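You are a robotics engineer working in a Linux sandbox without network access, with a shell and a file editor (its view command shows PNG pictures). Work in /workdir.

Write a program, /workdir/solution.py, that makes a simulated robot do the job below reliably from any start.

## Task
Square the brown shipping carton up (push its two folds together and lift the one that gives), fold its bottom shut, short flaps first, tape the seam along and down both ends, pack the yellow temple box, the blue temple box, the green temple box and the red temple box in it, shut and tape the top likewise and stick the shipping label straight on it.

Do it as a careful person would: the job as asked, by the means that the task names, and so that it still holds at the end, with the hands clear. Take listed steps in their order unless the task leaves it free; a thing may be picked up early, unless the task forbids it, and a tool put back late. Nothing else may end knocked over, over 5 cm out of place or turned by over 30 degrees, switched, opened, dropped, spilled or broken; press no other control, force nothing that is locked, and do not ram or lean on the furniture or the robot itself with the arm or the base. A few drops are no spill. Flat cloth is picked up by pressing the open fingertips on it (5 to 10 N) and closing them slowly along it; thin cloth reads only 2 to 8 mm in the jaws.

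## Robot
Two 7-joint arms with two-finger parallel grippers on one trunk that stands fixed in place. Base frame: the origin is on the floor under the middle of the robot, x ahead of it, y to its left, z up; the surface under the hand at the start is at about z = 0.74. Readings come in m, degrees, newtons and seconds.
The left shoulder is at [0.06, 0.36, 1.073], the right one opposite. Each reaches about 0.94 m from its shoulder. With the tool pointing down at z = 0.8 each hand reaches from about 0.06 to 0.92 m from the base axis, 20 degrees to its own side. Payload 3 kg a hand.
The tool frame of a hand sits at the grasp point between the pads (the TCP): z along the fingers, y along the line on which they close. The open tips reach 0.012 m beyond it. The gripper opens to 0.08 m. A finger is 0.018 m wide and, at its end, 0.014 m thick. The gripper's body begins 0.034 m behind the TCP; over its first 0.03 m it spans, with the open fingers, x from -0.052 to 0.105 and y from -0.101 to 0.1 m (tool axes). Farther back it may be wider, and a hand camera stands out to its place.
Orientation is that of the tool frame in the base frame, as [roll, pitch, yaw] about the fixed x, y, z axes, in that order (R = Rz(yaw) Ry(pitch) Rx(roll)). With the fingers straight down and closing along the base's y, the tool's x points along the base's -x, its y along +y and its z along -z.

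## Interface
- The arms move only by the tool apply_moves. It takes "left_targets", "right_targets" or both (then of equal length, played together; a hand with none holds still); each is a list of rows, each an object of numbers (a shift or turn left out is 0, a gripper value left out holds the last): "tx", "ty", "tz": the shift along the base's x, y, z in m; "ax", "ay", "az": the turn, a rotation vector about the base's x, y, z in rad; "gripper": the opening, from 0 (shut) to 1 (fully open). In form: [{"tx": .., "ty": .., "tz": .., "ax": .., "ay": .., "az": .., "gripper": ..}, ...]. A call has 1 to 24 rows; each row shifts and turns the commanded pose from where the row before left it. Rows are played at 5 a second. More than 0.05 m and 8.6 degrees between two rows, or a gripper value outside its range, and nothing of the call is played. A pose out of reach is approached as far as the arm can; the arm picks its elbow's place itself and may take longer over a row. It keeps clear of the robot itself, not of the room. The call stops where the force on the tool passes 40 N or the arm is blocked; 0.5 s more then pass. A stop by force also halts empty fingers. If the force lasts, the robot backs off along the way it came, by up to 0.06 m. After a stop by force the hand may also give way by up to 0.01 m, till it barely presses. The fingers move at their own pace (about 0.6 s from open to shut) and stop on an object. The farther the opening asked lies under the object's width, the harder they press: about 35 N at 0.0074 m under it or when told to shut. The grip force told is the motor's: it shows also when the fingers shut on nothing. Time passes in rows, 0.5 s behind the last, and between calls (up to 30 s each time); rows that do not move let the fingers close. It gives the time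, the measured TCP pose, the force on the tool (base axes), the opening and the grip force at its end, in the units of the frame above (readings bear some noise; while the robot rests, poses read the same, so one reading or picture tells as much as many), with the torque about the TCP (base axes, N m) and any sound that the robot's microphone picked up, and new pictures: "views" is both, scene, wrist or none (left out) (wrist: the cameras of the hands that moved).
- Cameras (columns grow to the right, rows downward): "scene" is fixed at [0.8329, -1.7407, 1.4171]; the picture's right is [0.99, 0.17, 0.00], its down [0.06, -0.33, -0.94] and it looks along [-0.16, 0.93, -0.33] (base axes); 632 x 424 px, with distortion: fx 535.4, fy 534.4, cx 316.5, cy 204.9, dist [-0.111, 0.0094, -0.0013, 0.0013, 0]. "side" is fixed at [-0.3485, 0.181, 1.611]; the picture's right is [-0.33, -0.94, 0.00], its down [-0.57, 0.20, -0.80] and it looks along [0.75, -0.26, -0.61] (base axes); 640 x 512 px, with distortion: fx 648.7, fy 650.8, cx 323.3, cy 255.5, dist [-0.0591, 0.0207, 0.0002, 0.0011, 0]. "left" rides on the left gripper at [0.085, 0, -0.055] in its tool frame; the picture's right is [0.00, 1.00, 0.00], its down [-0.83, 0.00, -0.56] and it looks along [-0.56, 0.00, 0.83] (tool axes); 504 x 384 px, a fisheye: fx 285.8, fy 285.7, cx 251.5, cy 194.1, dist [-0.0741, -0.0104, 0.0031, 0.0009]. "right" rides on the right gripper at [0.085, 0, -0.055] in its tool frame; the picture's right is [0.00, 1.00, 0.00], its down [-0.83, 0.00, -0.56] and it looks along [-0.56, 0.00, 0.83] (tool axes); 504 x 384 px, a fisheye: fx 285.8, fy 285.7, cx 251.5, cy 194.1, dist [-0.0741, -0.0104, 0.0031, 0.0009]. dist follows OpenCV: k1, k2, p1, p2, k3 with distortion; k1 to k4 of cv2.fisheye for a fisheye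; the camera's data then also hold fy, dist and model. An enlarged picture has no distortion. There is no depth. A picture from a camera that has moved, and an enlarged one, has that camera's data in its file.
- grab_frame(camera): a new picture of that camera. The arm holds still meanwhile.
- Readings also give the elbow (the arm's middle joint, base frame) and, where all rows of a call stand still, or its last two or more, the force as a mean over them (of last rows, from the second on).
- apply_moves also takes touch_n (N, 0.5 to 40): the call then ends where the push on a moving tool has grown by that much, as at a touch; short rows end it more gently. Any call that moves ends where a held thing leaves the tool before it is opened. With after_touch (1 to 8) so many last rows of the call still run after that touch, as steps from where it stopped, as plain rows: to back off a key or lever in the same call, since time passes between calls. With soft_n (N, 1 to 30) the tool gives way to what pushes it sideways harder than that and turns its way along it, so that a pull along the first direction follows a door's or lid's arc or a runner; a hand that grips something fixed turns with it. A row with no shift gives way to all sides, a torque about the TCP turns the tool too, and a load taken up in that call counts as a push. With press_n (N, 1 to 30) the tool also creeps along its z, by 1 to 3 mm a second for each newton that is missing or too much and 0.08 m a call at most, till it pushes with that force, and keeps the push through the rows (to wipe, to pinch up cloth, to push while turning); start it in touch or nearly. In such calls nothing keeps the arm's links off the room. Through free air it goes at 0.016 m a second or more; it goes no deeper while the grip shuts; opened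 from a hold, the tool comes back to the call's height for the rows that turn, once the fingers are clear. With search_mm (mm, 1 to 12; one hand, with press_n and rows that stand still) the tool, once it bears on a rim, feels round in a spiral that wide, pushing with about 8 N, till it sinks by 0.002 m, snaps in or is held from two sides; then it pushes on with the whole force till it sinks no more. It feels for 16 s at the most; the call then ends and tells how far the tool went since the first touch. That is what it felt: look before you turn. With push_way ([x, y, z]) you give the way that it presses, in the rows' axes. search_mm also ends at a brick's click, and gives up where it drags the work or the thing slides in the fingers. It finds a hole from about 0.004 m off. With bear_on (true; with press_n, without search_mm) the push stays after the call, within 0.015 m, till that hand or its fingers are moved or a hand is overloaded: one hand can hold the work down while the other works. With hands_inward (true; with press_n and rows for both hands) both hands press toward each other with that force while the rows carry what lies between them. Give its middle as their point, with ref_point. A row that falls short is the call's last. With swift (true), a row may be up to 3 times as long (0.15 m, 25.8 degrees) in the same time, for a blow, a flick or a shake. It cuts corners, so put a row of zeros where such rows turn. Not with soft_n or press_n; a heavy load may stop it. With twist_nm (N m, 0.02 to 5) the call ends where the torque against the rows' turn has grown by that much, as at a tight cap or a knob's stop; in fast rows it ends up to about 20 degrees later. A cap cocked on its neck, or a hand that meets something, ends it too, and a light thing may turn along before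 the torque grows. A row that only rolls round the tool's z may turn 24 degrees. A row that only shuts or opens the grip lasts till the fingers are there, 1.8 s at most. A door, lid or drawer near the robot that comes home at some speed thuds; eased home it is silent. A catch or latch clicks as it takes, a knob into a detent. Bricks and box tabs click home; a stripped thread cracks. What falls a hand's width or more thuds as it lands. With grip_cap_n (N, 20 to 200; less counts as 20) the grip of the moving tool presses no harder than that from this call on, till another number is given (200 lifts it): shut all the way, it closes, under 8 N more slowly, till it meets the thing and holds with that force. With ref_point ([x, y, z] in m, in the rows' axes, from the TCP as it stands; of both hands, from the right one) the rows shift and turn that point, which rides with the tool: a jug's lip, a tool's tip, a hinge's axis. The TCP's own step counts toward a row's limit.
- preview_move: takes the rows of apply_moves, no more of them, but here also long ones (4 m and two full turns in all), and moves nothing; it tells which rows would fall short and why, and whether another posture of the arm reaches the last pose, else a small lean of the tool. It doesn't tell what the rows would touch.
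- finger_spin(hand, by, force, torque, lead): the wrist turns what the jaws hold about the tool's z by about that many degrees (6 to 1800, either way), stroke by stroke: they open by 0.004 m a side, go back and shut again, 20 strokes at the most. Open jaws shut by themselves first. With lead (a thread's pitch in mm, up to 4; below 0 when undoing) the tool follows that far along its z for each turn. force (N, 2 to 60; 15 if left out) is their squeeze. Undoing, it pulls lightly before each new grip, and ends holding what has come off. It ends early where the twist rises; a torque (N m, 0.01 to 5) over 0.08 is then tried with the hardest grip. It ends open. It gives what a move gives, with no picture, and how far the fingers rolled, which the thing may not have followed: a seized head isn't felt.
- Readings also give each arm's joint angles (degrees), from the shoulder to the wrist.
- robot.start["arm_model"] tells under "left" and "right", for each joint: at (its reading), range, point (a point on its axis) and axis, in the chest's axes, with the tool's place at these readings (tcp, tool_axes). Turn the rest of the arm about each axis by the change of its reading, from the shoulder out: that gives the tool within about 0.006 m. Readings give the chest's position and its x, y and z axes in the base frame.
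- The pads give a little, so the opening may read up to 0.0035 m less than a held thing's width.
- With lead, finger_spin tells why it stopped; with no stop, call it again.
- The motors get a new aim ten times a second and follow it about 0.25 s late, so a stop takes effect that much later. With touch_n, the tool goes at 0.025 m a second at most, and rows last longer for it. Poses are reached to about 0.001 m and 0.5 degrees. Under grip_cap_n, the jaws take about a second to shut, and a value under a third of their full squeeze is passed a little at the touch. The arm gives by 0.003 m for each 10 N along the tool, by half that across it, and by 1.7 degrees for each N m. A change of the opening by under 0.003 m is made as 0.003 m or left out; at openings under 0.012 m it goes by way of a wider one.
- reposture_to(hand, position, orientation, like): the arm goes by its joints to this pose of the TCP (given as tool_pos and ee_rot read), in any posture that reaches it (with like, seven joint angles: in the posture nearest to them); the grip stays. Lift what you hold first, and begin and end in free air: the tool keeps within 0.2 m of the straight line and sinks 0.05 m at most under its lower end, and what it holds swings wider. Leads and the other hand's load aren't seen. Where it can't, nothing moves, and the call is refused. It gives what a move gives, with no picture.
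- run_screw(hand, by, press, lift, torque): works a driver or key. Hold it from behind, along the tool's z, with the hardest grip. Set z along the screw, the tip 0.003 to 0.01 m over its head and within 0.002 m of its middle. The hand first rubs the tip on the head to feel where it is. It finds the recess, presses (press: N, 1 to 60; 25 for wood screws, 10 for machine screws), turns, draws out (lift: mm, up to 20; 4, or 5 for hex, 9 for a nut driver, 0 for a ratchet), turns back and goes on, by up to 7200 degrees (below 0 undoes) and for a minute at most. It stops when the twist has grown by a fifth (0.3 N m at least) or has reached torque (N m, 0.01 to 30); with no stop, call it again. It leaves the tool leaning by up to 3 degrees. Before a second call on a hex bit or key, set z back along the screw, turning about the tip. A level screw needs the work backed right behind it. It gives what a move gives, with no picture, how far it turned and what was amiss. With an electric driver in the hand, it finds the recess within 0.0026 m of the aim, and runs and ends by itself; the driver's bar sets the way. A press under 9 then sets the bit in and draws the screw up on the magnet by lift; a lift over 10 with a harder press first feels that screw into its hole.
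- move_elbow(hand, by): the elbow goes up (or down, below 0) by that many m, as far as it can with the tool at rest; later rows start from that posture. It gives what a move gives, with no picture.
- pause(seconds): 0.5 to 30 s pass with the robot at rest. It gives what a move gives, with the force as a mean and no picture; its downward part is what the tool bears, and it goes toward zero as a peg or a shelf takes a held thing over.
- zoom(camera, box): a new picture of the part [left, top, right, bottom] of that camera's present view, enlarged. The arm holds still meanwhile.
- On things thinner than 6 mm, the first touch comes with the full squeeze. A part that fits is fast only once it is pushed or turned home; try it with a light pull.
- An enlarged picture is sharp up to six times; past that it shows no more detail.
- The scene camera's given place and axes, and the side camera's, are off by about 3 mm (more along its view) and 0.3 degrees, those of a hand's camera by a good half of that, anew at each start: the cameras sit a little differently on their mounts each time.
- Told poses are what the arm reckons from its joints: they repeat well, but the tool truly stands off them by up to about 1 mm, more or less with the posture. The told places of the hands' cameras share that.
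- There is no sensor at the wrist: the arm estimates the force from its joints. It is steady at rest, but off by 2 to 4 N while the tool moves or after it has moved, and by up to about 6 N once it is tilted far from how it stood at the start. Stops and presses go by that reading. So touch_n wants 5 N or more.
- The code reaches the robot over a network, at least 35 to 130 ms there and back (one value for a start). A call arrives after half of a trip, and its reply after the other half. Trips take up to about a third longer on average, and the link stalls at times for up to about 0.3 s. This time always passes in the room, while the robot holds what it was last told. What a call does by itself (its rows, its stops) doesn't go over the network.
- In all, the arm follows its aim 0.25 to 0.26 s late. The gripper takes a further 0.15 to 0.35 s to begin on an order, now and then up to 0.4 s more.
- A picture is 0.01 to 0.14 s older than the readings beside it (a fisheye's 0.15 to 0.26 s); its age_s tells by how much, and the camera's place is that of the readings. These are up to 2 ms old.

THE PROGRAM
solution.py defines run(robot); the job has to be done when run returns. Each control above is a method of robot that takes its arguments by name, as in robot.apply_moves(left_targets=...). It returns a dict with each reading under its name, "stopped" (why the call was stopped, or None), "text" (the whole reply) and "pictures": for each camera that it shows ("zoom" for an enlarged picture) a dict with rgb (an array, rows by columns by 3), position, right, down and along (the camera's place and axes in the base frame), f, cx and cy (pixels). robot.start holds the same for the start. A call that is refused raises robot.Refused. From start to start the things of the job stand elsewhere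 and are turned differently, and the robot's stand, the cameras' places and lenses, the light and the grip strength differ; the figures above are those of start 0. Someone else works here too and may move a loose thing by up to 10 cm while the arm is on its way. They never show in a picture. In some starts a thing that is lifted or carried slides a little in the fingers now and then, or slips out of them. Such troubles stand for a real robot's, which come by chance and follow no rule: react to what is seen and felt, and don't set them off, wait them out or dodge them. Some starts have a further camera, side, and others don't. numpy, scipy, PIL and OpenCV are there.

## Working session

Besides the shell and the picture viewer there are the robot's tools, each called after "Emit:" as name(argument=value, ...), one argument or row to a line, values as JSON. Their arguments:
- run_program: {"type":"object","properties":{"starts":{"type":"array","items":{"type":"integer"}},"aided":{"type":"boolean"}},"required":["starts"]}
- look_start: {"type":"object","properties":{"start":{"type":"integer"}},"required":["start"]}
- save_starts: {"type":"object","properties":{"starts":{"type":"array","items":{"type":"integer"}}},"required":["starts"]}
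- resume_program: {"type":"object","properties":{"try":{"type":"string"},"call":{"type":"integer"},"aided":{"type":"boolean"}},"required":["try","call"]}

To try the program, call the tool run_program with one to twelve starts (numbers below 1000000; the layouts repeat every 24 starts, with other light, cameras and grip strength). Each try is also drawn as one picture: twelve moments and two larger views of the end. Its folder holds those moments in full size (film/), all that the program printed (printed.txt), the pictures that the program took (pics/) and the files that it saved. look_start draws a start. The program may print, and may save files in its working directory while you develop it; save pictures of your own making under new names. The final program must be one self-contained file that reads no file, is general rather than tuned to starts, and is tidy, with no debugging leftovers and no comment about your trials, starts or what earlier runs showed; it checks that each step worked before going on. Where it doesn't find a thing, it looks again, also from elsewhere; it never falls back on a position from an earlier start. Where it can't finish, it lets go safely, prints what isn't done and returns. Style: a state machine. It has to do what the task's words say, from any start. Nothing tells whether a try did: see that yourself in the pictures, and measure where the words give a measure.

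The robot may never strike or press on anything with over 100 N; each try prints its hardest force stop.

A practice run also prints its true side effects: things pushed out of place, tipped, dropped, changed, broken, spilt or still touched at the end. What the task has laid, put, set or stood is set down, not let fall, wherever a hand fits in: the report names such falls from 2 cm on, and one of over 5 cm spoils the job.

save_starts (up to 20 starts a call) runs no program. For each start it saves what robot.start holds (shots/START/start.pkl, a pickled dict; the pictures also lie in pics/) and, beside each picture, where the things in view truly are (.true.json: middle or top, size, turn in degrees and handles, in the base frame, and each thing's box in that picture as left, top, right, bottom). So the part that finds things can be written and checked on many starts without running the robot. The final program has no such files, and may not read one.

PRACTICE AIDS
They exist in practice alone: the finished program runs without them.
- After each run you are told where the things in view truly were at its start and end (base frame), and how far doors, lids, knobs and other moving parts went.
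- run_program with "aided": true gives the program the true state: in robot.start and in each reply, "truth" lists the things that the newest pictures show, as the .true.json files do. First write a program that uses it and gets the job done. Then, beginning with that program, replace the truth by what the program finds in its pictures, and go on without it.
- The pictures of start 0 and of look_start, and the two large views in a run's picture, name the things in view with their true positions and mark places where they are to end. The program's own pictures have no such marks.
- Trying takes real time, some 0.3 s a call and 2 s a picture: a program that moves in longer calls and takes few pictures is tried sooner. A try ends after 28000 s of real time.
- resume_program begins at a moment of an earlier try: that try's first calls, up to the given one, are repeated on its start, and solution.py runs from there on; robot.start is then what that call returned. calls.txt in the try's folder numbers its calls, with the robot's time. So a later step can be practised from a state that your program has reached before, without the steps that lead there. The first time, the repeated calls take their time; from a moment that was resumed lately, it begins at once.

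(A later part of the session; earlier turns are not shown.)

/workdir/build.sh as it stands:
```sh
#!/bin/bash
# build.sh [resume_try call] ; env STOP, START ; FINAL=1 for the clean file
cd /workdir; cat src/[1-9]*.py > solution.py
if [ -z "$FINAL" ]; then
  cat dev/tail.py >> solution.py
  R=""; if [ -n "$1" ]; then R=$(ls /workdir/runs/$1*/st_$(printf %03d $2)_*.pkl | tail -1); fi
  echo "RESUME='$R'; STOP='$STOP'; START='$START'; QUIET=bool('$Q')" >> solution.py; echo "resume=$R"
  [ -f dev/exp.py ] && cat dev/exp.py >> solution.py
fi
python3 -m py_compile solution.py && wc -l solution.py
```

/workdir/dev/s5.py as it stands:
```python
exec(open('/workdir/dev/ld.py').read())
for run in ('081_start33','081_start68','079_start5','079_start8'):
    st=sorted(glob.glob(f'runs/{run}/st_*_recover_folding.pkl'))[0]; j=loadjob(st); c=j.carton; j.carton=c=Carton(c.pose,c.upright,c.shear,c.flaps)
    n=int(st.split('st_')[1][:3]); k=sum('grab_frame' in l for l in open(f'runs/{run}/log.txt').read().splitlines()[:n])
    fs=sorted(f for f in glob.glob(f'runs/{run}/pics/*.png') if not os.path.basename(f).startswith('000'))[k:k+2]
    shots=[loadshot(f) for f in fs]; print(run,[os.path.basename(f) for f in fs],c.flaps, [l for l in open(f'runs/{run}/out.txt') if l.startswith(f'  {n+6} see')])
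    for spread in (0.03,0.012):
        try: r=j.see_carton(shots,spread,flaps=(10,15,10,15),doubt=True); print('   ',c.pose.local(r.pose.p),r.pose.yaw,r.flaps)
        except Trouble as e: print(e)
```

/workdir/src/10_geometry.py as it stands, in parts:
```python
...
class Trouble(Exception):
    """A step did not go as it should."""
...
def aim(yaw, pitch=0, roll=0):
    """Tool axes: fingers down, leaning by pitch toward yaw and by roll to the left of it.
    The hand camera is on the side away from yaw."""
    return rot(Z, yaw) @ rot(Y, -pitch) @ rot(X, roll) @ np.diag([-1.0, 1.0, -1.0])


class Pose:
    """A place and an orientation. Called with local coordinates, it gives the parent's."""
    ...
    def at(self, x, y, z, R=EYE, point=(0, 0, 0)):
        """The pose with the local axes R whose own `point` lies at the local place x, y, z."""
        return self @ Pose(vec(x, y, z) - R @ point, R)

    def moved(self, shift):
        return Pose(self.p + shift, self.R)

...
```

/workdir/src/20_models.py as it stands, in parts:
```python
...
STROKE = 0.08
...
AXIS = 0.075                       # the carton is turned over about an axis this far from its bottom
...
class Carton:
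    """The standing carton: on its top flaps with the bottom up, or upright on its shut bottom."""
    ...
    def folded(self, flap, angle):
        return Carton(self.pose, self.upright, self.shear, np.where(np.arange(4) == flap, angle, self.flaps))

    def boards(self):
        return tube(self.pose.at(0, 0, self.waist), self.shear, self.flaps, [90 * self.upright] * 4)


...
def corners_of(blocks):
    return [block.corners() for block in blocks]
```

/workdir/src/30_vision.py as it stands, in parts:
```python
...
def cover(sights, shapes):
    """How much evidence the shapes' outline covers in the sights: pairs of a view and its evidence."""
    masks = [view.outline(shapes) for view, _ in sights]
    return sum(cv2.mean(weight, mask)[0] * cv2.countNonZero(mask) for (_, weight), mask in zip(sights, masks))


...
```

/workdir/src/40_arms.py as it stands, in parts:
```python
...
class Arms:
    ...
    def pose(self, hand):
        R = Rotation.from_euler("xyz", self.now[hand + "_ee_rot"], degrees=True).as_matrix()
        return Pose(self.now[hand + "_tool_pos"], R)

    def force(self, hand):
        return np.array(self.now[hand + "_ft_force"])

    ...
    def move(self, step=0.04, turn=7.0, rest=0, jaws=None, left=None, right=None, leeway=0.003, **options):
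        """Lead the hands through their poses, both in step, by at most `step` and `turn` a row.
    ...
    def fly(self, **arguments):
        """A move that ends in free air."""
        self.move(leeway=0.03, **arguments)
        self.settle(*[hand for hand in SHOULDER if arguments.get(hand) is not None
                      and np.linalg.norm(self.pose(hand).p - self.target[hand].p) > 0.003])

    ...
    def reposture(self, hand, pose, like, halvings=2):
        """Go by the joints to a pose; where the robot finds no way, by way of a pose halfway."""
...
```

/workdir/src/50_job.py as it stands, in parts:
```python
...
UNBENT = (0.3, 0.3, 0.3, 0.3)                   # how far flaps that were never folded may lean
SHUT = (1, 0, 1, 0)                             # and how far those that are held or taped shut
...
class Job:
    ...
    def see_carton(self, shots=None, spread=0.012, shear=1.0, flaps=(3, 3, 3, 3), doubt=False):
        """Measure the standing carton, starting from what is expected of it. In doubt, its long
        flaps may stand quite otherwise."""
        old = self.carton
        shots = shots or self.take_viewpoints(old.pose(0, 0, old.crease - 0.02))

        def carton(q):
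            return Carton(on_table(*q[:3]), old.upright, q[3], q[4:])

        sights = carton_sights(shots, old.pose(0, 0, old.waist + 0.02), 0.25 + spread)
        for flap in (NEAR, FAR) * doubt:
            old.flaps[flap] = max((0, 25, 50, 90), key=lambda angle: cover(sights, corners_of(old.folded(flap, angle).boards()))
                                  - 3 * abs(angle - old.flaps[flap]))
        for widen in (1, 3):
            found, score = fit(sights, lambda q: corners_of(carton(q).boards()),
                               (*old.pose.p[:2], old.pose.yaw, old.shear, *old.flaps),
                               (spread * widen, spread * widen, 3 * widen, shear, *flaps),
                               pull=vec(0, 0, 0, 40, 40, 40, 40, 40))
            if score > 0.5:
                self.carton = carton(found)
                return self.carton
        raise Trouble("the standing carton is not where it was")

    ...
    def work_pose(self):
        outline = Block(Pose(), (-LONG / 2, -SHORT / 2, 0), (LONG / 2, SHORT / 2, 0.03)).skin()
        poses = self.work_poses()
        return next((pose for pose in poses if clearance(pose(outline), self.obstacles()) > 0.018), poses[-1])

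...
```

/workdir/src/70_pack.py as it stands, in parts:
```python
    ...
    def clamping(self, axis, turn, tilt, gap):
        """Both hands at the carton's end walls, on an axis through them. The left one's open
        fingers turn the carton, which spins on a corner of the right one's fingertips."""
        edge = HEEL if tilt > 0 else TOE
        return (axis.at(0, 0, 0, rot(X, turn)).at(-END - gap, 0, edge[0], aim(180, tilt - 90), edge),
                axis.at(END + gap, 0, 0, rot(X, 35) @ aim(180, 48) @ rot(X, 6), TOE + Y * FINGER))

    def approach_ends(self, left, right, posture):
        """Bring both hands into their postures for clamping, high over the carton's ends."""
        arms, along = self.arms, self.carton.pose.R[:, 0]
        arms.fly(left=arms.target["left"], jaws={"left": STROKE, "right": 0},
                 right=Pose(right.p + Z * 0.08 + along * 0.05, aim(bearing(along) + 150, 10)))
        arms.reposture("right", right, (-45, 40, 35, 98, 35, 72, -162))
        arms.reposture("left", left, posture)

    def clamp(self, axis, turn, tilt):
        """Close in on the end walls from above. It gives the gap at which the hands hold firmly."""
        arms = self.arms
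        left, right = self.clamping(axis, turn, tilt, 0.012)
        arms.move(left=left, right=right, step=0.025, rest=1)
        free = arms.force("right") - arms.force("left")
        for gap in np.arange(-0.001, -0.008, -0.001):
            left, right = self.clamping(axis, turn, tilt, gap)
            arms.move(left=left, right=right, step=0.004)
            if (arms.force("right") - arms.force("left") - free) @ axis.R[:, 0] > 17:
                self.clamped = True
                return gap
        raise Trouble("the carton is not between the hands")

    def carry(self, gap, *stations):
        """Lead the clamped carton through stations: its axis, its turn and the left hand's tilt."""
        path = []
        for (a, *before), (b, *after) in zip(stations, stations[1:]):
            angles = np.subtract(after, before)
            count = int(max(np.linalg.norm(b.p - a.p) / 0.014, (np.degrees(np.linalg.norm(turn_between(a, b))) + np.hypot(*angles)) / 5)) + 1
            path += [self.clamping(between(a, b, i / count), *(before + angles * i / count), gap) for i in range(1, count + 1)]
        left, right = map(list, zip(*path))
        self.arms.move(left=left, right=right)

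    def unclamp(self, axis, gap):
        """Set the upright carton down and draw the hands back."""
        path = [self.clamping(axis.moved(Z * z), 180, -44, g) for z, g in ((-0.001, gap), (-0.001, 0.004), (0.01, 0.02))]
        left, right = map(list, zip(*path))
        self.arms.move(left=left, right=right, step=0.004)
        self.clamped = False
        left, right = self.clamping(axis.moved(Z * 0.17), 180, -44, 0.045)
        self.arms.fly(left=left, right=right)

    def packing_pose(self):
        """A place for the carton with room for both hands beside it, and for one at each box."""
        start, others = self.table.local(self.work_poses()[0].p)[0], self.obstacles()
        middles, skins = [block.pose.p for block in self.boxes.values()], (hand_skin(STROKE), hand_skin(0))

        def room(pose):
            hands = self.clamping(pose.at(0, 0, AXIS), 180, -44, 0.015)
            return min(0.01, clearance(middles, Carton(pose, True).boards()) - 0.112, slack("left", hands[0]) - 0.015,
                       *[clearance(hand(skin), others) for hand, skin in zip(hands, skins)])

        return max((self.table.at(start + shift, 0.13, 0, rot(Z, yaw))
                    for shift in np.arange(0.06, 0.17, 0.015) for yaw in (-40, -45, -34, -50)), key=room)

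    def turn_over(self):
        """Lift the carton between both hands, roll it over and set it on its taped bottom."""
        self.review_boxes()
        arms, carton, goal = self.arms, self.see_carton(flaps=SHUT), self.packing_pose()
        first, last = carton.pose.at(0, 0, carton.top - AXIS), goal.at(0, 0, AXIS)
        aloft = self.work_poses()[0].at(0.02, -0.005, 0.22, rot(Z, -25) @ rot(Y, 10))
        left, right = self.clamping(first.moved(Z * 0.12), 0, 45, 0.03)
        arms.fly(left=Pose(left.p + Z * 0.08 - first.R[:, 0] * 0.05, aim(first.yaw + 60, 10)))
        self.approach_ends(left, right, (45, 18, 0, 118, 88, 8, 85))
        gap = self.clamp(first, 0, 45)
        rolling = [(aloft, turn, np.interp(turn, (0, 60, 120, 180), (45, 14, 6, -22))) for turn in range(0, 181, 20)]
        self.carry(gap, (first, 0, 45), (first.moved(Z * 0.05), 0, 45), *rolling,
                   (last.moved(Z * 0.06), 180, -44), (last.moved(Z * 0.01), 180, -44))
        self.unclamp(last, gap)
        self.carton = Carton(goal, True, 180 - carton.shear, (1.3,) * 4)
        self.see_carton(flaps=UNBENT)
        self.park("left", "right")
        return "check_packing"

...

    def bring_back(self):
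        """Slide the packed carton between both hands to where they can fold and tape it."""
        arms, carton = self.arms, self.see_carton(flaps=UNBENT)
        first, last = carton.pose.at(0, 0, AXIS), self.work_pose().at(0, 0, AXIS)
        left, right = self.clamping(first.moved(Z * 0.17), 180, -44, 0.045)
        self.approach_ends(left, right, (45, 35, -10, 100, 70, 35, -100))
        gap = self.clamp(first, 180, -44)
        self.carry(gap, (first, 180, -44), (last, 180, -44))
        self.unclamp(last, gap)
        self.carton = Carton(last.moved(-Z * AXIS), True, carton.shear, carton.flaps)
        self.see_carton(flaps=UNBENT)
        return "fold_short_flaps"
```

```bash
cd /workdir; python3 - <<'E'
p='src/50_job.py'; s=open(p).read()
old=s[s.index("            old.flaps[flap] = max((0, 25"):s.index("        for widen in (1, 3):")]
new='''            old.flaps[flap] = max((0, 10, 20, 30, 40, 50, 90), key=lambda angle: cover(
                sights, corners_of(old.folded(flap, angle).boards())) - 4 * abs(angle - old.flaps[flap]))
'''
s=s.replace(old,new); open(p,'w').write(s)

p='src/70_pack.py'; s=open(p).read()
old=s[s.index("    def unclamp(self"):s.index("    def packing_pose")]
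new='''    def unclamp(self, axis, turn, tilt, gap):
        """Set the carton down and draw the hands back."""
        path = [self.clamping(axis.moved(Z * z), turn, tilt, g) for z, g in ((-0.001, gap), (-0.001, 0.004), (0.01, 0.02))]
        left, right = map(list, zip(*path))
        self.arms.move(left=left, right=right, step=0.004)
        self.clamped = False
        left, right = self.clamping(axis.moved(Z * 0.17), turn, tilt, 0.045)
        self.arms.fly(left=left, right=right)

'''
s=s.replace(old,new)
old=s[s.index("    def approach_ends(self"):s.index("    def carry(self")]
new='''    def clamp(self, axis, turn, tilt):
        """Bring both hands into their postures over the carton's ends, and close in on the end
        walls. It gives the gap at which the hands hold firmly."""
        arms, along, upright = self.arms, axis.R[:, 0], self.carton.upright
        left, right = self.clamping(axis.moved(Z * (0.17 if upright else 0.12)), turn, tilt, 0.045 if upright else 0.03)
        if not upright:
            arms.fly(left=Pose(left.p + Z * 0.08 - along * 0.05, aim(axis.yaw + 60, 10)))
        arms.fly(left=arms.target["left"], jaws={"left": STROKE, "right": 0},
                 right=Pose(right.p + Z * 0.08 + along * 0.05, aim(axis.yaw + 150, 10)))
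        arms.reposture("right", right, (-45, 40, 35, 98, 35, 72, -162))
        arms.reposture("left", left, (45, 35, -10, 100, 70, 35, -100) if upright else (45, 18, 0, 118, 88, 8, 85))
        left, right = self.clamping(axis, turn, tilt, 0.012)
        arms.move(left=left, right=right, step=0.025, rest=1)
        free = arms.force("right") - arms.force("left")
        for gap in np.arange(-0.001, -0.008, -0.001):
            left, right = self.clamping(axis, turn, tilt, gap)
            arms.move(left=left, right=right, step=0.004)
            if (arms.force("right") - arms.force("left") - free) @ along > 17:
                self.clamped = True
                return gap
        raise Trouble("the carton is not between the hands")

'''
s=s.replace(old,new)
s=s.replace('''        arms, carton, goal = self.arms, self.see_carton(flaps=SHUT), self.packing_pose()
''','''        carton, goal = self.see_carton(flaps=SHUT), self.packing_pose()
''')
s=s.replace('''        left, right = self.clamping(first.moved(Z * 0.12), 0, 45, 0.03)
        arms.fly(left=Pose(left.p + Z * 0.08 - first.R[:, 0] * 0.05, aim(first.yaw + 60, 10)))
        self.approach_ends(left, right, (45, 18, 0, 118, 88, 8, 85))
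''','')
s=s.replace('''        self.unclamp(last, gap)
        self.carton = Carton(goal''','''        self.unclamp(last, 180, -44, gap)
        self.carton = Carton(goal''')
old=s[s.index("    def bring_back(self):"):]
new='''    def bring_back(self):
        """Carry the carton between both hands to where they can fold and tape it."""
        carton, goal = self.see_carton(flaps=UNBENT), self.work_pose()
        height, lift, *hold = (AXIS, 0, 180, -44) if carton.upright else (carton.top - AXIS, 0.01, 0, 45)
        first, last = carton.pose.at(0, 0, height), goal.at(0, 0, height)
        gap = self.clamp(first, *hold)
        self.carry(gap, *[(axis, *hold) for axis in (first, first.moved(Z * lift), last.moved(Z * lift))])
        self.unclamp(last, *hold, gap)
        self.carton = Carton(goal, carton.upright, carton.shear, carton.flaps)
        self.see_carton(flaps=UNBENT)
        return "fold_short_flaps"
'''
s=s.replace(old,new); open(p,'w').write(s)
E
python3 dev/s5.py | cut -c1-150; tail -c 300 src/70_pack.py; START=recover_folding STOP=turn_over ./build.sh 081_start33 76; sed -n 75,78p runs/081_start33/calls.txt | cut -c1-100
```

```text
081_start33 ['104_left.png', '105_right.png'] [-1.867 70.214 -0.504 68.238] ['  82 see d[-1 -28] y-47.3 sh87 fl[0 86 93 82] s0.74 err[4 2] 0.3 Kb21 Lb
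    [-0.    -0.028  0.   ] -47.52764036408803 [ 0.686 87.605 22.017 81.308]
    [-0.    -0.028  0.   ] -47.446875790465626 [ 0.861 91.789 22.064 81.763]
081_start68 ['104_left.png', '105_right.png'] [-1.696 67.698  0.374 69.423] ['  82 see d[-5 -16] y-47.0 sh87 fl[-1 87 33 83] s0.85 err[1 -1] 0.0 Kb31 
    [-0.005 -0.016  0.   ] -46.97939817850088 [-0.81  89.277 33.222 82.241]
    [-0.005 -0.016  0.   ] -47.22920990076222 [-0.712 92.372 32.865 90.022]
079_start5 ['394_left.png', '395_right.png'] [-1.46  70.568  2.031 71.634] ['  347 see d[0 -3] y-60.4 sh91 fl[0 81 51 84] s0.86 err[-4 1] 0.4 Kb90 Ft5
    [ 0.001 -0.002  0.   ] -60.1083845407177 [-0.455 81.349 50.948 84.056]
    [ 0.001 -0.002  0.   ] -60.29361995500643 [-0.672 84.892 51.583 84.036]
079_start8 ['370_left.png', '371_right.png'] [0.683 0.276 0.302 0.004] ['  323 see d[2 -0] y-61.9 sh92 fl[16 1 0 -0] s0.82 err[-2 -1] -0.1 Kb90 Lb90 L
    [0.002 0.    0.   ] -61.761432156383165 [ 1.892  1.131 -0.39  -1.36 ]
    [0.002 0.    0.   ] -61.74623942414377 [ 1.74   1.022 -0.472 -1.301]
d)
        self.carry(gap, *[(axis, *hold) for axis in (first, first.moved(Z * lift), last.moved(Z * lift))])
        self.unclamp(last, *hold, gap)
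        self.carton = Carton(goal, carton.upright, carton.shear, carton.flaps)
        self.see_carton(flaps=UNBENT)
        return "fold_short_flaps"
resume=/workdir/runs/081_start33/st_076_recover_folding.pkl
2061 solution.py
75 162.6 s apply_moves
76 166.6 s apply_moves
77 169.2 s apply_moves
78 172.2 s reposture_to
```

Emit:
resume_program(
  try="081_start33",
  call=76,
  aided=true,
)

```text
start 33: the program ran to its end; ended at 426 s after 131 calls; force stops 1, the hardest at 43 N; side effects: none; picture: runs/082_start33/film.png
truly, at the start (base frame, m): brown shipping carton middle [0.652, -0.176, 0.742], turned -59.0 degrees; yellow temple box middle [0.427, -0.143, 0.757], turned 56.0 degrees; brown shipping carton inside top [0.614, -0.199, 0.828], turned -59.0 degrees; blue temple box middle [0.361, -0.09, 0.757], turned -128.0 degrees; green temple box middle [0.522, -0.03, 0.757], turned -157.0 degrees; red temple box middle [0.455, 0.035, 0.757], turned 58.0 degrees; shipping label middle [0.575, 0.122, 0.815], turned -57.0 degrees; label feeder middle [0.597, 0.136, 0.777], turned -57.0 degrees; brown shipping carton back bottom flap middle [0.66, -0.37, 0.752], turned to 0.0 degrees (shut 90.0, open 0.0); brown shipping carton right bottom flap middle [0.681, -0.398, 0.745], turned to -0.0 degrees (shut 90.0, open 0.0); brown shipping carton front bottom flap middle [0.572, -0.225, 0.742], turned to 0.0 degrees (shut 90.0, open 0.0); brown shipping carton left bottom flap middle [0.557, -0.193, 0.749], turned to 0.0 degrees (shut 90.0, open 0.0); brown shipping carton back wall middle [0.74, -0.322, 0.752], turned to 178.0 degrees (shut 90.0, open 0.0); brown shipping carton right wall middle [0.758, -0.352, 0.745], turned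 to 2.0 degrees (shut 90.0, open 0.0); brown shipping carton left top flap middle [0.711, -0.1, 0.749], turned to 0.0 degrees (shut 90.0, open 0.0); brown shipping carton left wall middle [0.634, -0.146, 0.749], turned to 2.0 degrees (shut 90.0, open 0.0)
truly, at the end (base frame, m): brown shipping carton middle [0.516, -0.302, 0.876], turned -57.0 degrees; yellow temple box middle [0.427, -0.143, 0.757], turned 56.0 degrees; brown shipping carton inside top [0.588, -0.255, 0.921], turned -57.0 degrees; blue temple box middle [0.361, -0.09, 0.757], turned -128.0 degrees; green temple box middle [0.522, -0.03, 0.757], turned -157.0 degrees; red temple box middle [0.455, 0.035, 0.757], turned 58.0 degrees; shipping label middle [0.575, 0.122, 0.815], turned -57.0 degrees; brown shipping carton right bottom flap middle [0.634, -0.322, 0.923], turned to 90.0 degrees (shut 90.0, open 0.0); brown shipping carton right wall middle [0.657, -0.359, 0.876], turned to 87.8 degrees (shut 90.0, open 0.0); brown shipping carton left bottom flap middle [0.546, -0.192, 0.923], turned to 90.0 degrees (shut 90.0, open 0.0); brown shipping carton front bottom flap middle [0.552, -0.278, 0.927], turned to 90.2 degrees (shut 90.0, open 0.0); brown shipping carton back bottom flap middle [0.629, -0.236, 0.927], turned to 90.2 degrees (shut 90.0, open 0.0); brown shipping carton left wall middle [0.524, -0.155, 0.876], turned to 87.8 degrees (shut 90.0, open 0.0); brown shipping carton back wall middle [0.665, -0.213, 0.876], turned to 92.2 degrees (shut 90.0, open 0.0); brown shipping carton right top flap middle [0.657, -0.36, 0.787], turned to -0.0 degrees (shut 90.0, open 0.0)
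truly, parts that move: brown shipping carton back bottom flap turns from 90 (shut) to 0 (open) degrees: 0 at the start, -5.1 to 90.3 on the way, 90.2 at the end; brown shipping carton right bottom flap turns from 90 (shut) to 0 (open) degrees: -0 at the start, -0 to 130.5 on the way, 90 at the end; brown shipping carton front bottom flap turns from 90 (shut) to 0 (open) degrees: 0 at the start, -1.5 to 90.3 on the way, 90.2 at the end; brown shipping carton left bottom flap turns from 90 (shut) to 0 (open) degrees: 0 at the start, -0.2 to 131.4 on the way, 90 at the end; brown shipping carton back wall turns from 90 (shut) to 0 (open) degrees: 178 at the start, 48.5 to 178 on the way, 92.2 at the end; brown shipping carton right wall turns from 90 (shut) to 0 (open) degrees: 2 at the start, 2 to 131.5 on the way, 87.8 at the end; brown shipping carton left top flap turns from 90 (shut) to 0 (open) degrees: 0 at the start, -0.9 to 0 on the way, -0.7 at the end; brown shipping carton left wall turns from 90 (shut) to 0 (open) degrees: 2 at the start, 2 to 131.5 on the way, 87.8 at the end
 84] s0.87 err[3 4] 0.1 Kb21 Lb78 Lw88 Rb88 
82 fold_short_flaps t=178 real=17
84 bring_back t=187 real=21
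  87 see d[0 0] y-47.1 sh87 fl[1 89 22 84] s0.86 err[3 3] 0.1 Kb21 Lb78 Lw88 Rb88 
  103 see d[-1 2] y-58.7 sh88 fl[1 89 21 84] s0.61 err[2 1] -1.3 Kb14 Lb78 Lw89 Rb82 
103 fold_short_flaps t=221 real=53
105 fold_long_flaps t=230 real=58
  119 see d[0 -0] y-57.1 sh88 fl[90 90 90 90] s0.77 err[1 4] -0.9 Kb90 Kt2 Fb90 Lb90 Lw88 Rb90 
119 find_gun_home t=259 real=87
  121 gun y54 moved[-2 4 0] slack-38 s0.78 
121 take_gun t=264 real=93
  127 gun y29 moved[-21 17 0] slack37 s0.68 
  133 inhand d[2 0 0] piv0.0 s0.50 w21.8 grip45 err h[2 1 -0] c[2 -0 -0]
133 bring_gun t=286 real=122
137 tape_right_end t=296 real=139
    139 free lag0.2 F-3.6 cant0
  140 inhand d[2 -0 0] piv0.0 s0.57 w21.8 grip45 err h[1 0 -2] c[1 -1 -3]
    141 bear 172 lag2.8 F1.4 d0.0
    142 bear 162 lag2.7 F-0.1 d0.0
    143 bear 154 lag2.6 F-0.0 d0.0
    144 bear 140 lag2.8 F0.0 d0.0
  141-145 lay 154..126 depth0.0 w21.8 q[-78 68 70 97 24 45 -41] cart[-2 4] -0.9 rr
147 tape_seam t=312 real=164
  147-149 lay 100..100 depth2.5 w21.8 q[-89 54 83 118 22 27 -51] cart[-2 4] -0.9 r
  149-151 lay 75..75 depth2.5 w21.8 q[-95 50 92 128 21 16 -54] cart[-2 4] -0.9 r
  156-157 lay 60..60 depth2.5 w21.8 q[-95 78 93 130 -62 23 5] cart[-2 4] -0.9 r
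  158-159 lay 45..45 depth2.5 w21.8 q[-95 76 95 133 -78 23 16] cart[-2 4] -0.9 
  159-160 lay 30..30 depth2.5 w21.8 q[-96 71 97 136 -87 20 24] cart[-2 4] -0.9 r
  160-161 lay 15..15 depth2.5 w21.8 q[-96 68 98 138 -92 20 30] cart[-2 4] -0.9 r
  161-163 lay -10..-10 depth2.5 w21.8 q[-97 66 101 140 -100 20 38] cart[-2 4] -0.9 r
  166-173 lay -114..-114 depth2.5 w21.8 q[-91 60 115 150 -117 37 62] cart[-4 3] -0.9 rrrrr
173 tape_left_end t=359 real=234
    178 free lag-0.5 F0.5 cant0
  179 inhand d[1 0 0] piv-0.0 s0.46 w21.8 grip45 err h[1 -0 -2] c[-0 -1 -2]
    181 bear -128 lag2.6 F6.0 d2.5
    183 bear -145 lag3.1 F7.3 d3.6
    184 bear -162 lag2.6 F7.3 d3.6
  180-185 lay -178..-178 depth3.6 w21.8 q[-70 -20 134 145 -109 65 82] cart[-2 5] 0.1 rrr
190 return_gun t=389 real=280
196 lay_gun_down t=405 real=300
  197 inhand d[1 -0 0] piv-0.0 s0.52 w21.8 grip45 err h[2 0 -1] c[0 -0 -2]
202 check_tape t=413 real=312
  207 see d[1 1] y-56.3 sh87 fl[90 90 90 90] s0.83 err[-0 4] -0.7 Kb90 Fb90 Lb90 Lw88 Rb90 
  207 bare 0
207 end turn_over real=326 ['pack the boxes', 'fold its top', 'tape its top', 'put the tape gun back', 'stick the label on straight'] {'take_gun': 1}
```

```bash
cd /workdir; ls; cat build.sh; wc -l src/*.py; ls hist | tail -20; ls runs | tail -10
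```

```text
__pycache__
build.sh
dev
hist
pics
runs
shots
solution.py
src
start0
#!/bin/bash
# build.sh [resume_try call] ; env STOP, START ; FINAL=1 for the clean file
cd /workdir; cat src/[1-9]*.py > solution.py
if [ -z "$FINAL" ]; then
  cat dev/tail.py >> solution.py
  R=""; if [ -n "$1" ]; then R=$(ls /workdir/runs/$1*/st_$(printf %03d $2)_*.pkl | tail -1); fi
  echo "RESUME='$R'; STOP='$STOP'; START='$START'; QUIET=bool('$Q')" >> solution.py; echo "resume=$R"
  [ -f dev/exp.py ] && cat dev/exp.py >> solution.py
fi
python3 -m py_compile solution.py && wc -l solution.py
  134 src/10_geometry.py
  166 src/20_models.py
  298 src/30_vision.py
  117 src/40_arms.py
  345 src/50_job.py
  303 src/60_tape.py
  319 src/70_pack.py
  105 src/80_label.py
  109 src/90_run.py
 1896 total
src_076
src_079
src_080
src_081
080_start44
080_start46
080_start47
081_start25
081_start33
081_start60
081_start68
081_start70
081_start71
082_start33
```

```bash
cd /workdir; cat src/90_run.py; cat dev/tail.py
```

```text
    # ---- mishaps

    def withdraw(self):
        """Set down the carton if it hangs by a flap, let go of it and bring both hands to rest."""
        arms = self.arms
        arms.settle(*SHOULDER)
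        holding = [hand for hand in SHOULDER if arms.holds_board(hand)]
        if holding:
            arms.move(**{hand: arms.target[hand].moved(-Z * 0.05) for hand in holding}, step=0.005, touch_n=6)
            arms.grip(**dict.fromkeys(holding, 0.034))
        arms.fly(**{hand: [within_reach(hand, pose.moved(Z * 0.01 - pose.R[:, 2] * 0.015), 0),
                           within_reach(hand, pose.moved(Z * max(TABLE_Z + 0.34 - pose.p[2], 0.01) - pose.R[:, 2] * 0.03))]
                    for hand, pose in arms.target.items()}, step=0.02)
        self.park("left", "right")

    def recover_erecting(self):
        """See whether the carton lies flat, lies open or stands, and go on from there."""
        self.withdraw()
        last = self.carton or Carton(self.flat.at(SHORT / 2 * cos(self.shear), 0, 0), False, max(self.shear, 30))
        shots = self.take_viewpoints(last.pose(0, 0, 0.08))
        sights = carton_sights(shots, last.pose(0, 0, 0.08), 0.34)
        lying, lying_score = fit(sights, lambda q: corners_of(lying_carton(on_table(*q[:3]), abs(q[3]))),
                                 (*last.pose(-0.07, 0, 0)[:2], last.pose.yaw, min(self.shear, 30)), (0.05, 0.05, 12, 15), rounds=34)
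        standing, score = fit(sights, lambda q: corners_of(Carton(on_table(*q[:3]), False, q[3]).boards()),
                              (*last.pose.p[:2], last.pose.yaw, last.shear), (0.05, 0.05, 12, 20), rounds=34)
        require(max(lying_score, score) > 0.3, "the carton can't be made out")
        if score > lying_score:
            self.carton = Carton(on_table(*standing[:3]), False, standing[3])
            self.see_carton(shear=4, flaps=(8, 8, 8, 8))
            return "square"
        self.carton, self.flat, self.shear = None, on_table(*lying[:3]), abs(lying[3])
        self.see_lying(shots)
        return "stand_up" if self.shear > 17 else "open_tube"

    def recover_folding(self):
        """Measure the carton and its flaps anew."""
        self.withdraw()
        shots = self.take_viewpoints(self.carton.pose(0, 0, self.carton.crease))
        for spread in (0.03, 0.012):
            self.see_carton(shots, spread, flaps=(10, 15, 10, 15), doubt=True)
        return "fold_short_flaps"

    def recover_carrying(self):
        """Set the carton down if it is still between the hands, and see which way up it stands."""
        arms = self.arms
        arms.settle(*SHOULDER)
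        left, right = arms.target["left"], arms.target["right"]
        along = unit((right.p - left.p) * (1, 1, 0))
        if self.clamped:
            self.clamped = False
            drop = Z * max(min(left.p[2], right.p[2]) - TABLE_Z - AXIS, 0)
            arms.move(left=left.moved(-drop), right=right.moved(-drop), step=0.005, touch_n=6)
            arms.fly(left=arms.target["left"].moved(-along * 0.02), right=arms.target["right"].moved(along * 0.02), step=0.01)
        self.withdraw()
        middle, packed = on_table(*(left.p + right.p)[:2] / 2, bearing(along)), not self.boxes
        for upright, state in ((True, "bring_back" if packed else "check_packing"), (False, "turn_over")):
            for pose in (self.carton.pose, middle):
                self.carton = Carton(pose, upright, 90, [0 if upright else 90] * 4)
                with contextlib.suppress(Trouble):
                    self.see_carton(spread=0.03, flaps=UNBENT)
                    self.park("left", "right")
                    return state
        raise Trouble("the carton has fallen over")

    def recover_labelling(self):
        """Go on from where the label is: on its feeder, in the jaws or on the carton."""
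        self.withdraw()
        if self.label_on_feeder():
            return "take_label"
        self.label_held = not self.label_held      # it is not where it was thought to be
        return "lay_label" if self.label_held else "press_label"

    def give_up(self):
        """Set down what the right hand holds and bring both hands clear."""
        with contextlib.suppress(Trouble):
            state = "recover_taping" if self.holds_gun() else "recover_packing"
            while self.holds_gun() or self.held:
                state = getattr(self, state)()
        with contextlib.suppress(Trouble):
            self.withdraw()


# ---------------------------------------------------------------- the state machine

RECOVERY = {state: recovery for recovery, states in {
    "recover_erecting": ("open_tube", "stand_up", "square"),
    "recover_folding": ("fold_short_flaps", "fold_long_flaps"),
    "recover_taping": ("find_gun_home", "take_gun", "bring_gun", "tape_right_end", "tape_seam", "tape_left_end",
                       "return_gun", "lay_gun_down", "check_tape", "look_again_for_gun"),
    "recover_carrying": ("turn_over", "bring_back"),
    "recover_packing": ("check_packing", "pick_box", "shift_box", "place_box"),
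    "recover_labelling": ("tidy_gun", "take_label", "lay_label", "press_label"),
}.items() for state in (recovery, *states)}
MOST_MISHAPS, MOST_VISITS = 8, 24      # for each kind of recovery, and for each state


def run(robot):
    job, state, visits = Job(robot), "survey", collections.Counter()
    while state:
        visits[state] += 1
        if visits[state] > (MOST_MISHAPS if RECOVERY.get(state) == state else MOST_VISITS):
            state = "give_up"
        try:
            state = getattr(job, state)()
        except Trouble as trouble:
            print(f"{state}: {trouble}")
            state = RECOVERY.get(state, "give_up")
    print("Not done: " + "; ".join(job.to_do) if job.to_do else "The carton is packed, taped and labelled.")


# ======== DEV ========
import pickle, os, glob, time, traceback, sys
np.set_printoptions(precision=3, suppress=True, linewidth=200)
_fit = fit; LOG = [0]
def fit(sights, model, *a, **k):
    r = _fit(sights, model, *a, **k); ims = []
    for v, w in sights:
        im = np.dstack([w * 100 + 128] * 3).astype(np.uint8); im[~v.shown] = (90, 60, 60)
        cs, _ = cv2.findContours(v.outline(model(r[0])), cv2.RETR_LIST, cv2.CHAIN_APPROX_NONE); cv2.drawContours(im, cs, -1, (0, 0, 255), 1)
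        cv2.putText(im, f'{r[1]:.2f}', (5, 25), 0, 0.8, (0, 255, 255), 2); ims.append(im)
    LOG.append(r[1]); cv2.imwrite(f'fit_{D.n:03d}_{len(LOG):03d}.jpg', np.hstack(ims)); return r
class D: heard = ''; n = 0; truth = {}; job = None
class Proxy:
    def __init__(s, r): s._r = r; s.start = r.start; s.Refused = r.Refused
    def __getattr__(s, k):
        def f(**a):
            r = getattr(s._r, k)(**a); D.n += 1; D.heard += ' ' + (r.get('heard') or '')
            for t in r.get('truth') or []: D.truth[t['name'].replace('brown shipping ', '')] = dict(t, n=D.n)
            D.log.write(f"{D.n} {k} t={r.get('t')} " + ' '.join(f"{h[0]}{mm(r[h + '_tool_pos'])} F{mm(r[h + '_ft_force'], 1)} w{r[h + '_width'] * 1000:.1f} q{mm(r[h + '_joint angles'], 1)}" for h in SHOULDER if h + '_width' in r and (h + '_targets' in a or a.get('hand') == h)) + f" {r.get('heard') or ''} {r.get('stopped') or ''} {' '.join(l for l in r.get('text', '').splitlines() if 'out of reach' in l)} | {joints()} {cart() if D.job and D.job.carton else ''}\n"); D.log.flush()
            return r
        return f
def mm(x, k=1000): return '[' + ' '.join(f'{a * k:.0f}' for a in x) + ']'
def joints():
    o = ''
    for n, t in sorted(D.truth.items()):
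        if 'now' in t and abs(t['now']) > 1.5 and 'back wall' not in n and 'right wall' not in n and t['n'] >= D.n - 2:
            w = n.split()[1:]; o += {'back': 'K'}.get(w[0], w[0][0].upper()) + w[1][0] + f"{t['now']:.0f} "
    return o
def rep(tag='', hands=('left', 'right'), pic=None, jt=True):
    j = D.job; a = j.arms
    if pic: a.call('grab_frame', camera=pic)
    K = j.carton.pose if j.carton else j.flat or Pose()
    print(' ', D.n, tag, joints() if jt else '', ' '.join(f"{h[0]}{mm(K.local(a.pose(h).p))} F{mm(a.force(h) @ K.R, 1)} w{a.opening(h) * 1000:.0f} e{np.linalg.norm(a.pose(h).p - a.target[h].p) * 1000:.0f}" for h in hands), flush=True)
_see = Job.see_carton
def see(s, *a, **k):
    old = s.carton
    try: return _see(s, *a, **k)
    finally:
        c = s.carton; o = f"  {D.n} see d{mm(old.pose.local(c.pose.p)[:2])} y{c.pose.yaw:.1f} sh{c.shear:.0f} fl{mm(c.flaps, 1)} s{LOG[-1]:.2f}"
        t = D.truth.get('carton')
        if t and t['n'] >= D.n - 2:
            b = vec(cos(c.shear), sin(c.shear), 0) * SHORT / 2 + Y * BOARD / 2; p = c.pose.local(t['centre'])
            o += f" err{mm((p - b * np.sign(p[1]))[:2])} {wrap(t['yaw'] - c.pose.yaw, 180):.1f} " + joints()
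        print(o, flush=True)
Job.see_carton = see
_seel = Job.see_lying
def seel(s, *a, **k):
    old = s.flat
    try: return _seel(s, *a, **k)
    finally:
        t = D.truth.get('carton'); print(f"  {D.n} lying d{mm(old.local(s.flat.p)[:2])} sh{s.shear:.0f} s{LOG[-1]:.2f}", f"err{mm(s.flat.local(t['centre'])[:2])} {t['yaw'] - s.flat.yaw:.1f} " + joints() if t else '', flush=True)
Job.see_lying = seel
def dev_job(robot):
    D.log = open('log.txt', 'w'); robot = Proxy(robot); state = 'survey'
    if RESUME:
        D.n, state, d, ad = pickle.load(open(RESUME, 'rb'))
        def thaw(x):
            if isinstance(x, tuple) and len(x) == 3 and isinstance(x[0], str) and x[0] == 'obj':
                o = object.__new__(globals()[x[1]]); o.__dict__.update(thaw(x[2])); return o
            return {k: thaw(v) for k, v in x.items()} if isinstance(x, dict) else [thaw(v) for v in x] if isinstance(x, list) else x
        robot.start = dict(robot.start, pictures={h: {'rgb': np.ones((384, 504, 3))} for h in SHOULDER})
        job = Job(robot); job.__dict__.update(thaw(d)); now = job.arms.now; job.arms.__dict__.update(thaw(ad)); job.arms.now.update(now)
    else: job = Job(robot)
    for h in SHOULDER:
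        if np.linalg.norm(job.arms.pose(h).p - job.arms.target[h].p) > 0.02: job.arms.settle(h)
    D.job = job; return job, START or state
def save(job, state):
    def freeze(x):
        if isinstance(x, (Pose, Block, Carton)): return ('obj', type(x).__name__, freeze(x.__dict__))
        return {k: freeze(v) for k, v in x.items() if k not in ('pictures', 'truth')} if isinstance(x, dict) else [freeze(v) for v in x] if isinstance(x, list) else x
    pickle.dump((D.n, state, freeze({k: v for k, v in job.__dict__.items() if k != 'arms'}), freeze({k: v for k, v in job.arms.__dict__.items() if k != 'robot'})), open(f'st_{D.n:03d}_{state}.pkl', 'wb'))
QUIET = False; _print = print
def print(*a, **k):
    line = ' '.join(map(str, a)); open('out.txt', 'a').write(line + '\n')
    if not QUIET or 'TROUBLE' in line or ' end ' in line: _print(line[:260] if QUIET else line, flush=True)
def run(robot):
    job, state = dev_job(robot); t0 = time.time(); first = True; visits = collections.Counter()
    while state and hasattr(job, state) and (first or state != STOP):
        visits[state] += 1
        if visits[state] > (4 if RECOVERY.get(state) == state else 14): state = 'give_up'
        save(job, state); print(D.n, state, f"t={job.arms.now['t']:.0f} real={time.time() - t0:.0f}", flush=True); first = False
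        try: state = getattr(job, state)()
        except Trouble as e:
            print(D.n, 'TROUBLE', state, str(e)[:130], [f'{f.name}:{f.lineno}' for f in traceback.extract_tb(sys.exc_info()[2])[1:3]]); rep()
            state = RECOVERY.get(state, 'give_up')
    save(job, state); print(D.n, 'end', state, f"real={time.time() - t0:.0f}", job.to_do, {k: v for k, v in visits.items() if k in ('shift_box', 'take_gun', 'pick_box')})
def zoom_at(cam, P, half=60):
    sys.path.insert(0,'/workdir/dev'); import lib0
    a=D.job.arms; pic=a.call('grab_frame',camera=cam)['pictures'][cam] if cam not in D.__dict__ else getattr(D,cam); setattr(D,cam,pic) if cam in('scene','side') else None
    u,v=lib0.project(pic,P)[0]; H,W=pic['rgb'].shape[:2]; hv=half*H/W
    u=np.clip(u,half,W-half); v=np.clip(v,hv,H-hv); a.call('zoom',camera=cam,box=[int(u-half),int(v-hv),int(u+half),int(v+hv)])
_sg = Job.see_gun
def sg(s):
    g = _sg(s); t = D.truth.get('red tape gun'); h = s.gun_home
    print(f"  {D.n} gun y{g.yaw:.0f} moved{mm(g(GUN_MIDDLE) - h(GUN_MIDDLE))} slack{slack('right', g @ GUN_GRIP) * 1000:.0f} s{LOG[-1]:.2f}", f"err{mm(g.local(t['handles'][0]))} {t['yaw'] - g.yaw:.0f}" if t and t['n'] >= D.n - 1 else '', flush=True); return g
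Job.see_gun = sg
_sh = Job.see_gun_in_hand
def sh(s):
    try: _sh(s)
    finally:
        g = s.arms.pose('right') @ s.grip.inverse(); t = D.truth.get('red tape gun')
        print(f"  {D.n} inhand d{mm(s.grip.p - GUN_GRIP.p)} piv{np.degrees(turn_between(GUN_GRIP, s.grip)[1]):.1f} s{LOG[-1]:.2f} w{s.arms.opening('right') * 1000:.1f} grip{s.arms.now['right_gripper_force']:.0f}", f"err h{mm(g.local(t['handles'][0]))} c{mm(g.local(t['centre']) - GUN_MIDDLE)}" if t and t['n'] >= D.n - 1 else '', flush=True)
Job.see_gun_in_hand = sh
def cart():
    c = D.job.carton; t = D.truth.get('carton')
    if not t or t['n'] < D.n - 2: return ''
    b = Y * (SHORT + BOARD) / 2; p = c.pose.local(t['centre'])
    return f"cart{mm((p - b * np.sign(p[1]))[:2])} {wrap(t['yaw'] - c.pose.yaw, 180):.1f}"
_lt = Job.lay_tape
def lt(s, *st):
    n = D.n; D.heard = ''
    try: return _lt(s, *st)
    finally:
        a = s.arms; K = s.carton.pose; r = s.grip.local(ROLLER)
        print(f"  {n}-{D.n} lay {st[0][0]*1000:.0f}..{st[-1][0]*1000:.0f} depth{s.depth*1000:.1f} w{a.opening('right')*1000:.1f} q{mm(a.joints('right'), 1)} {cart()} {''.join(w[0] for w in D.heard.split())}", flush=True)
Job.lay_tape = lt
_sb = Job.see_boxes
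def sb(s, reach):
    old = dict(getattr(D, 'boxes', {})); r = _sb(s, reach); o = ''; D.boxes = {**old, **{c: s.boxes[c].pose.p for c in r}}
    o += ''.join(f' MOVED {c}{mm(s.boxes[c].pose.p - old[c])}' for c in r if c in old and np.linalg.norm(s.boxes[c].pose.p - old[c]) > 0.015)
    for c in r:
        t = D.truth.get(c + ' temple box'); b = s.boxes[c]
        o += f" {c[0]}{'N' * int(b.high[2] > 0.04)}" + (f"{mm(b.pose.local(t['centre'])[:2])}{wrap(t['yaw'] - b.pose.yaw, 180):.0f}" if t and t['n'] >= D.n - 1 else '')
    print(f"  {D.n} boxes{o}", flush=True); return r
Job.see_boxes = sb
_hb = Job.see_held_box
def hb(s, shot, c):
    try: return _hb(s, shot, c)
    finally:
        t = D.truth.get(c + ' temple box'); h = s.held
        print(f"  {D.n} held c{mm(h.pose(0, 0, h.high[2] / 2))} tilt{np.degrees(np.arcsin(h.pose.R[0, 2])):.0f} s{LOG[-1]:.2f} w{s.arms.opening('right') * 1000:.0f}", f"true{mm(s.arms.pose('right').local(t['centre']))}" if t and t['n'] >= D.n - 1 else '', flush=True)
Job.see_held_box = hb
_li = Job.look_inside
def li(s):
    r = _li(s); K = s.carton.pose
    print(f"  {D.n} inside", ' '.join(c[0] + mm(v) for c, v in r.items()), '| true', ' '.join(f"{c[0]}{mm(K.local(t['centre']))}{wrap(t['yaw'] - K.yaw - 90, 180):.0f}" for c in r for t in [D.truth.get(c + ' temple box')] if t and t['n'] >= D.n - 1), flush=True); return r
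Job.look_inside = li
_ssl = Job.see_stuck_label
def ssl(s):
    r = _ssl(s); t = D.truth.get('shipping label'); K = s.carton.pose
    print(f"  {D.n} stuck {mm(K.local(r.p)[:2])} {wrap(r.yaw - K.yaw, 180):.1f} s{LOG[-1]:.2f}", f"true{mm(K.local(t['centre']))} {wrap(t['yaw'] - D.truth['carton']['yaw'], 90):.0f} tilt{t['tilt']}" if t else ''); return r
Job.see_stuck_label = ssl
_bl = bare_length
def bare_length(shots, c):
    r = _bl(shots, c); print(f"  {D.n} bare {r * 1000:.0f}"); return r
_bo = Job.bear_on
def bo(s, st):
    try: return _bo(s, st)
    finally:
        if st[1] == -90 or st[1] == 90: print(f"    {D.n} bear {st[0] * 1000:.0f} {lag(s, st)} d{s.depth * 1000:.1f}")
def lag(s, st):
    a = s.arms; r = s.grip.local(ROLLER); n = s.carton.pose.R @ vec(sin(st[1]), 0, cos(st[1]))
    return f"lag{(a.pose('right')(r) - a.target['right'](r)) @ n * 1000:.1f} F{a.force('right') @ n:.1f}"
Job.bear_on = bo
_sr = Job.set_roller
def sr(s, st, cant=0):
    old = Job.see_gun_in_hand
    def spy(s): print(f"    {D.n} free {lag(s, st)} cant{cant}"); return old(s)
    Job.see_gun_in_hand = spy
    try: return _sr(s, st, cant)
    finally: Job.see_gun_in_hand = old
Job.set_roller = sr
```

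```bash
cd /workdir; cp -r src hist/src_083; FINAL=1 ./build.sh; grep -n "open(\|pickle\|imwrite" solution.py | head
```

```text
1896 solution.py
```

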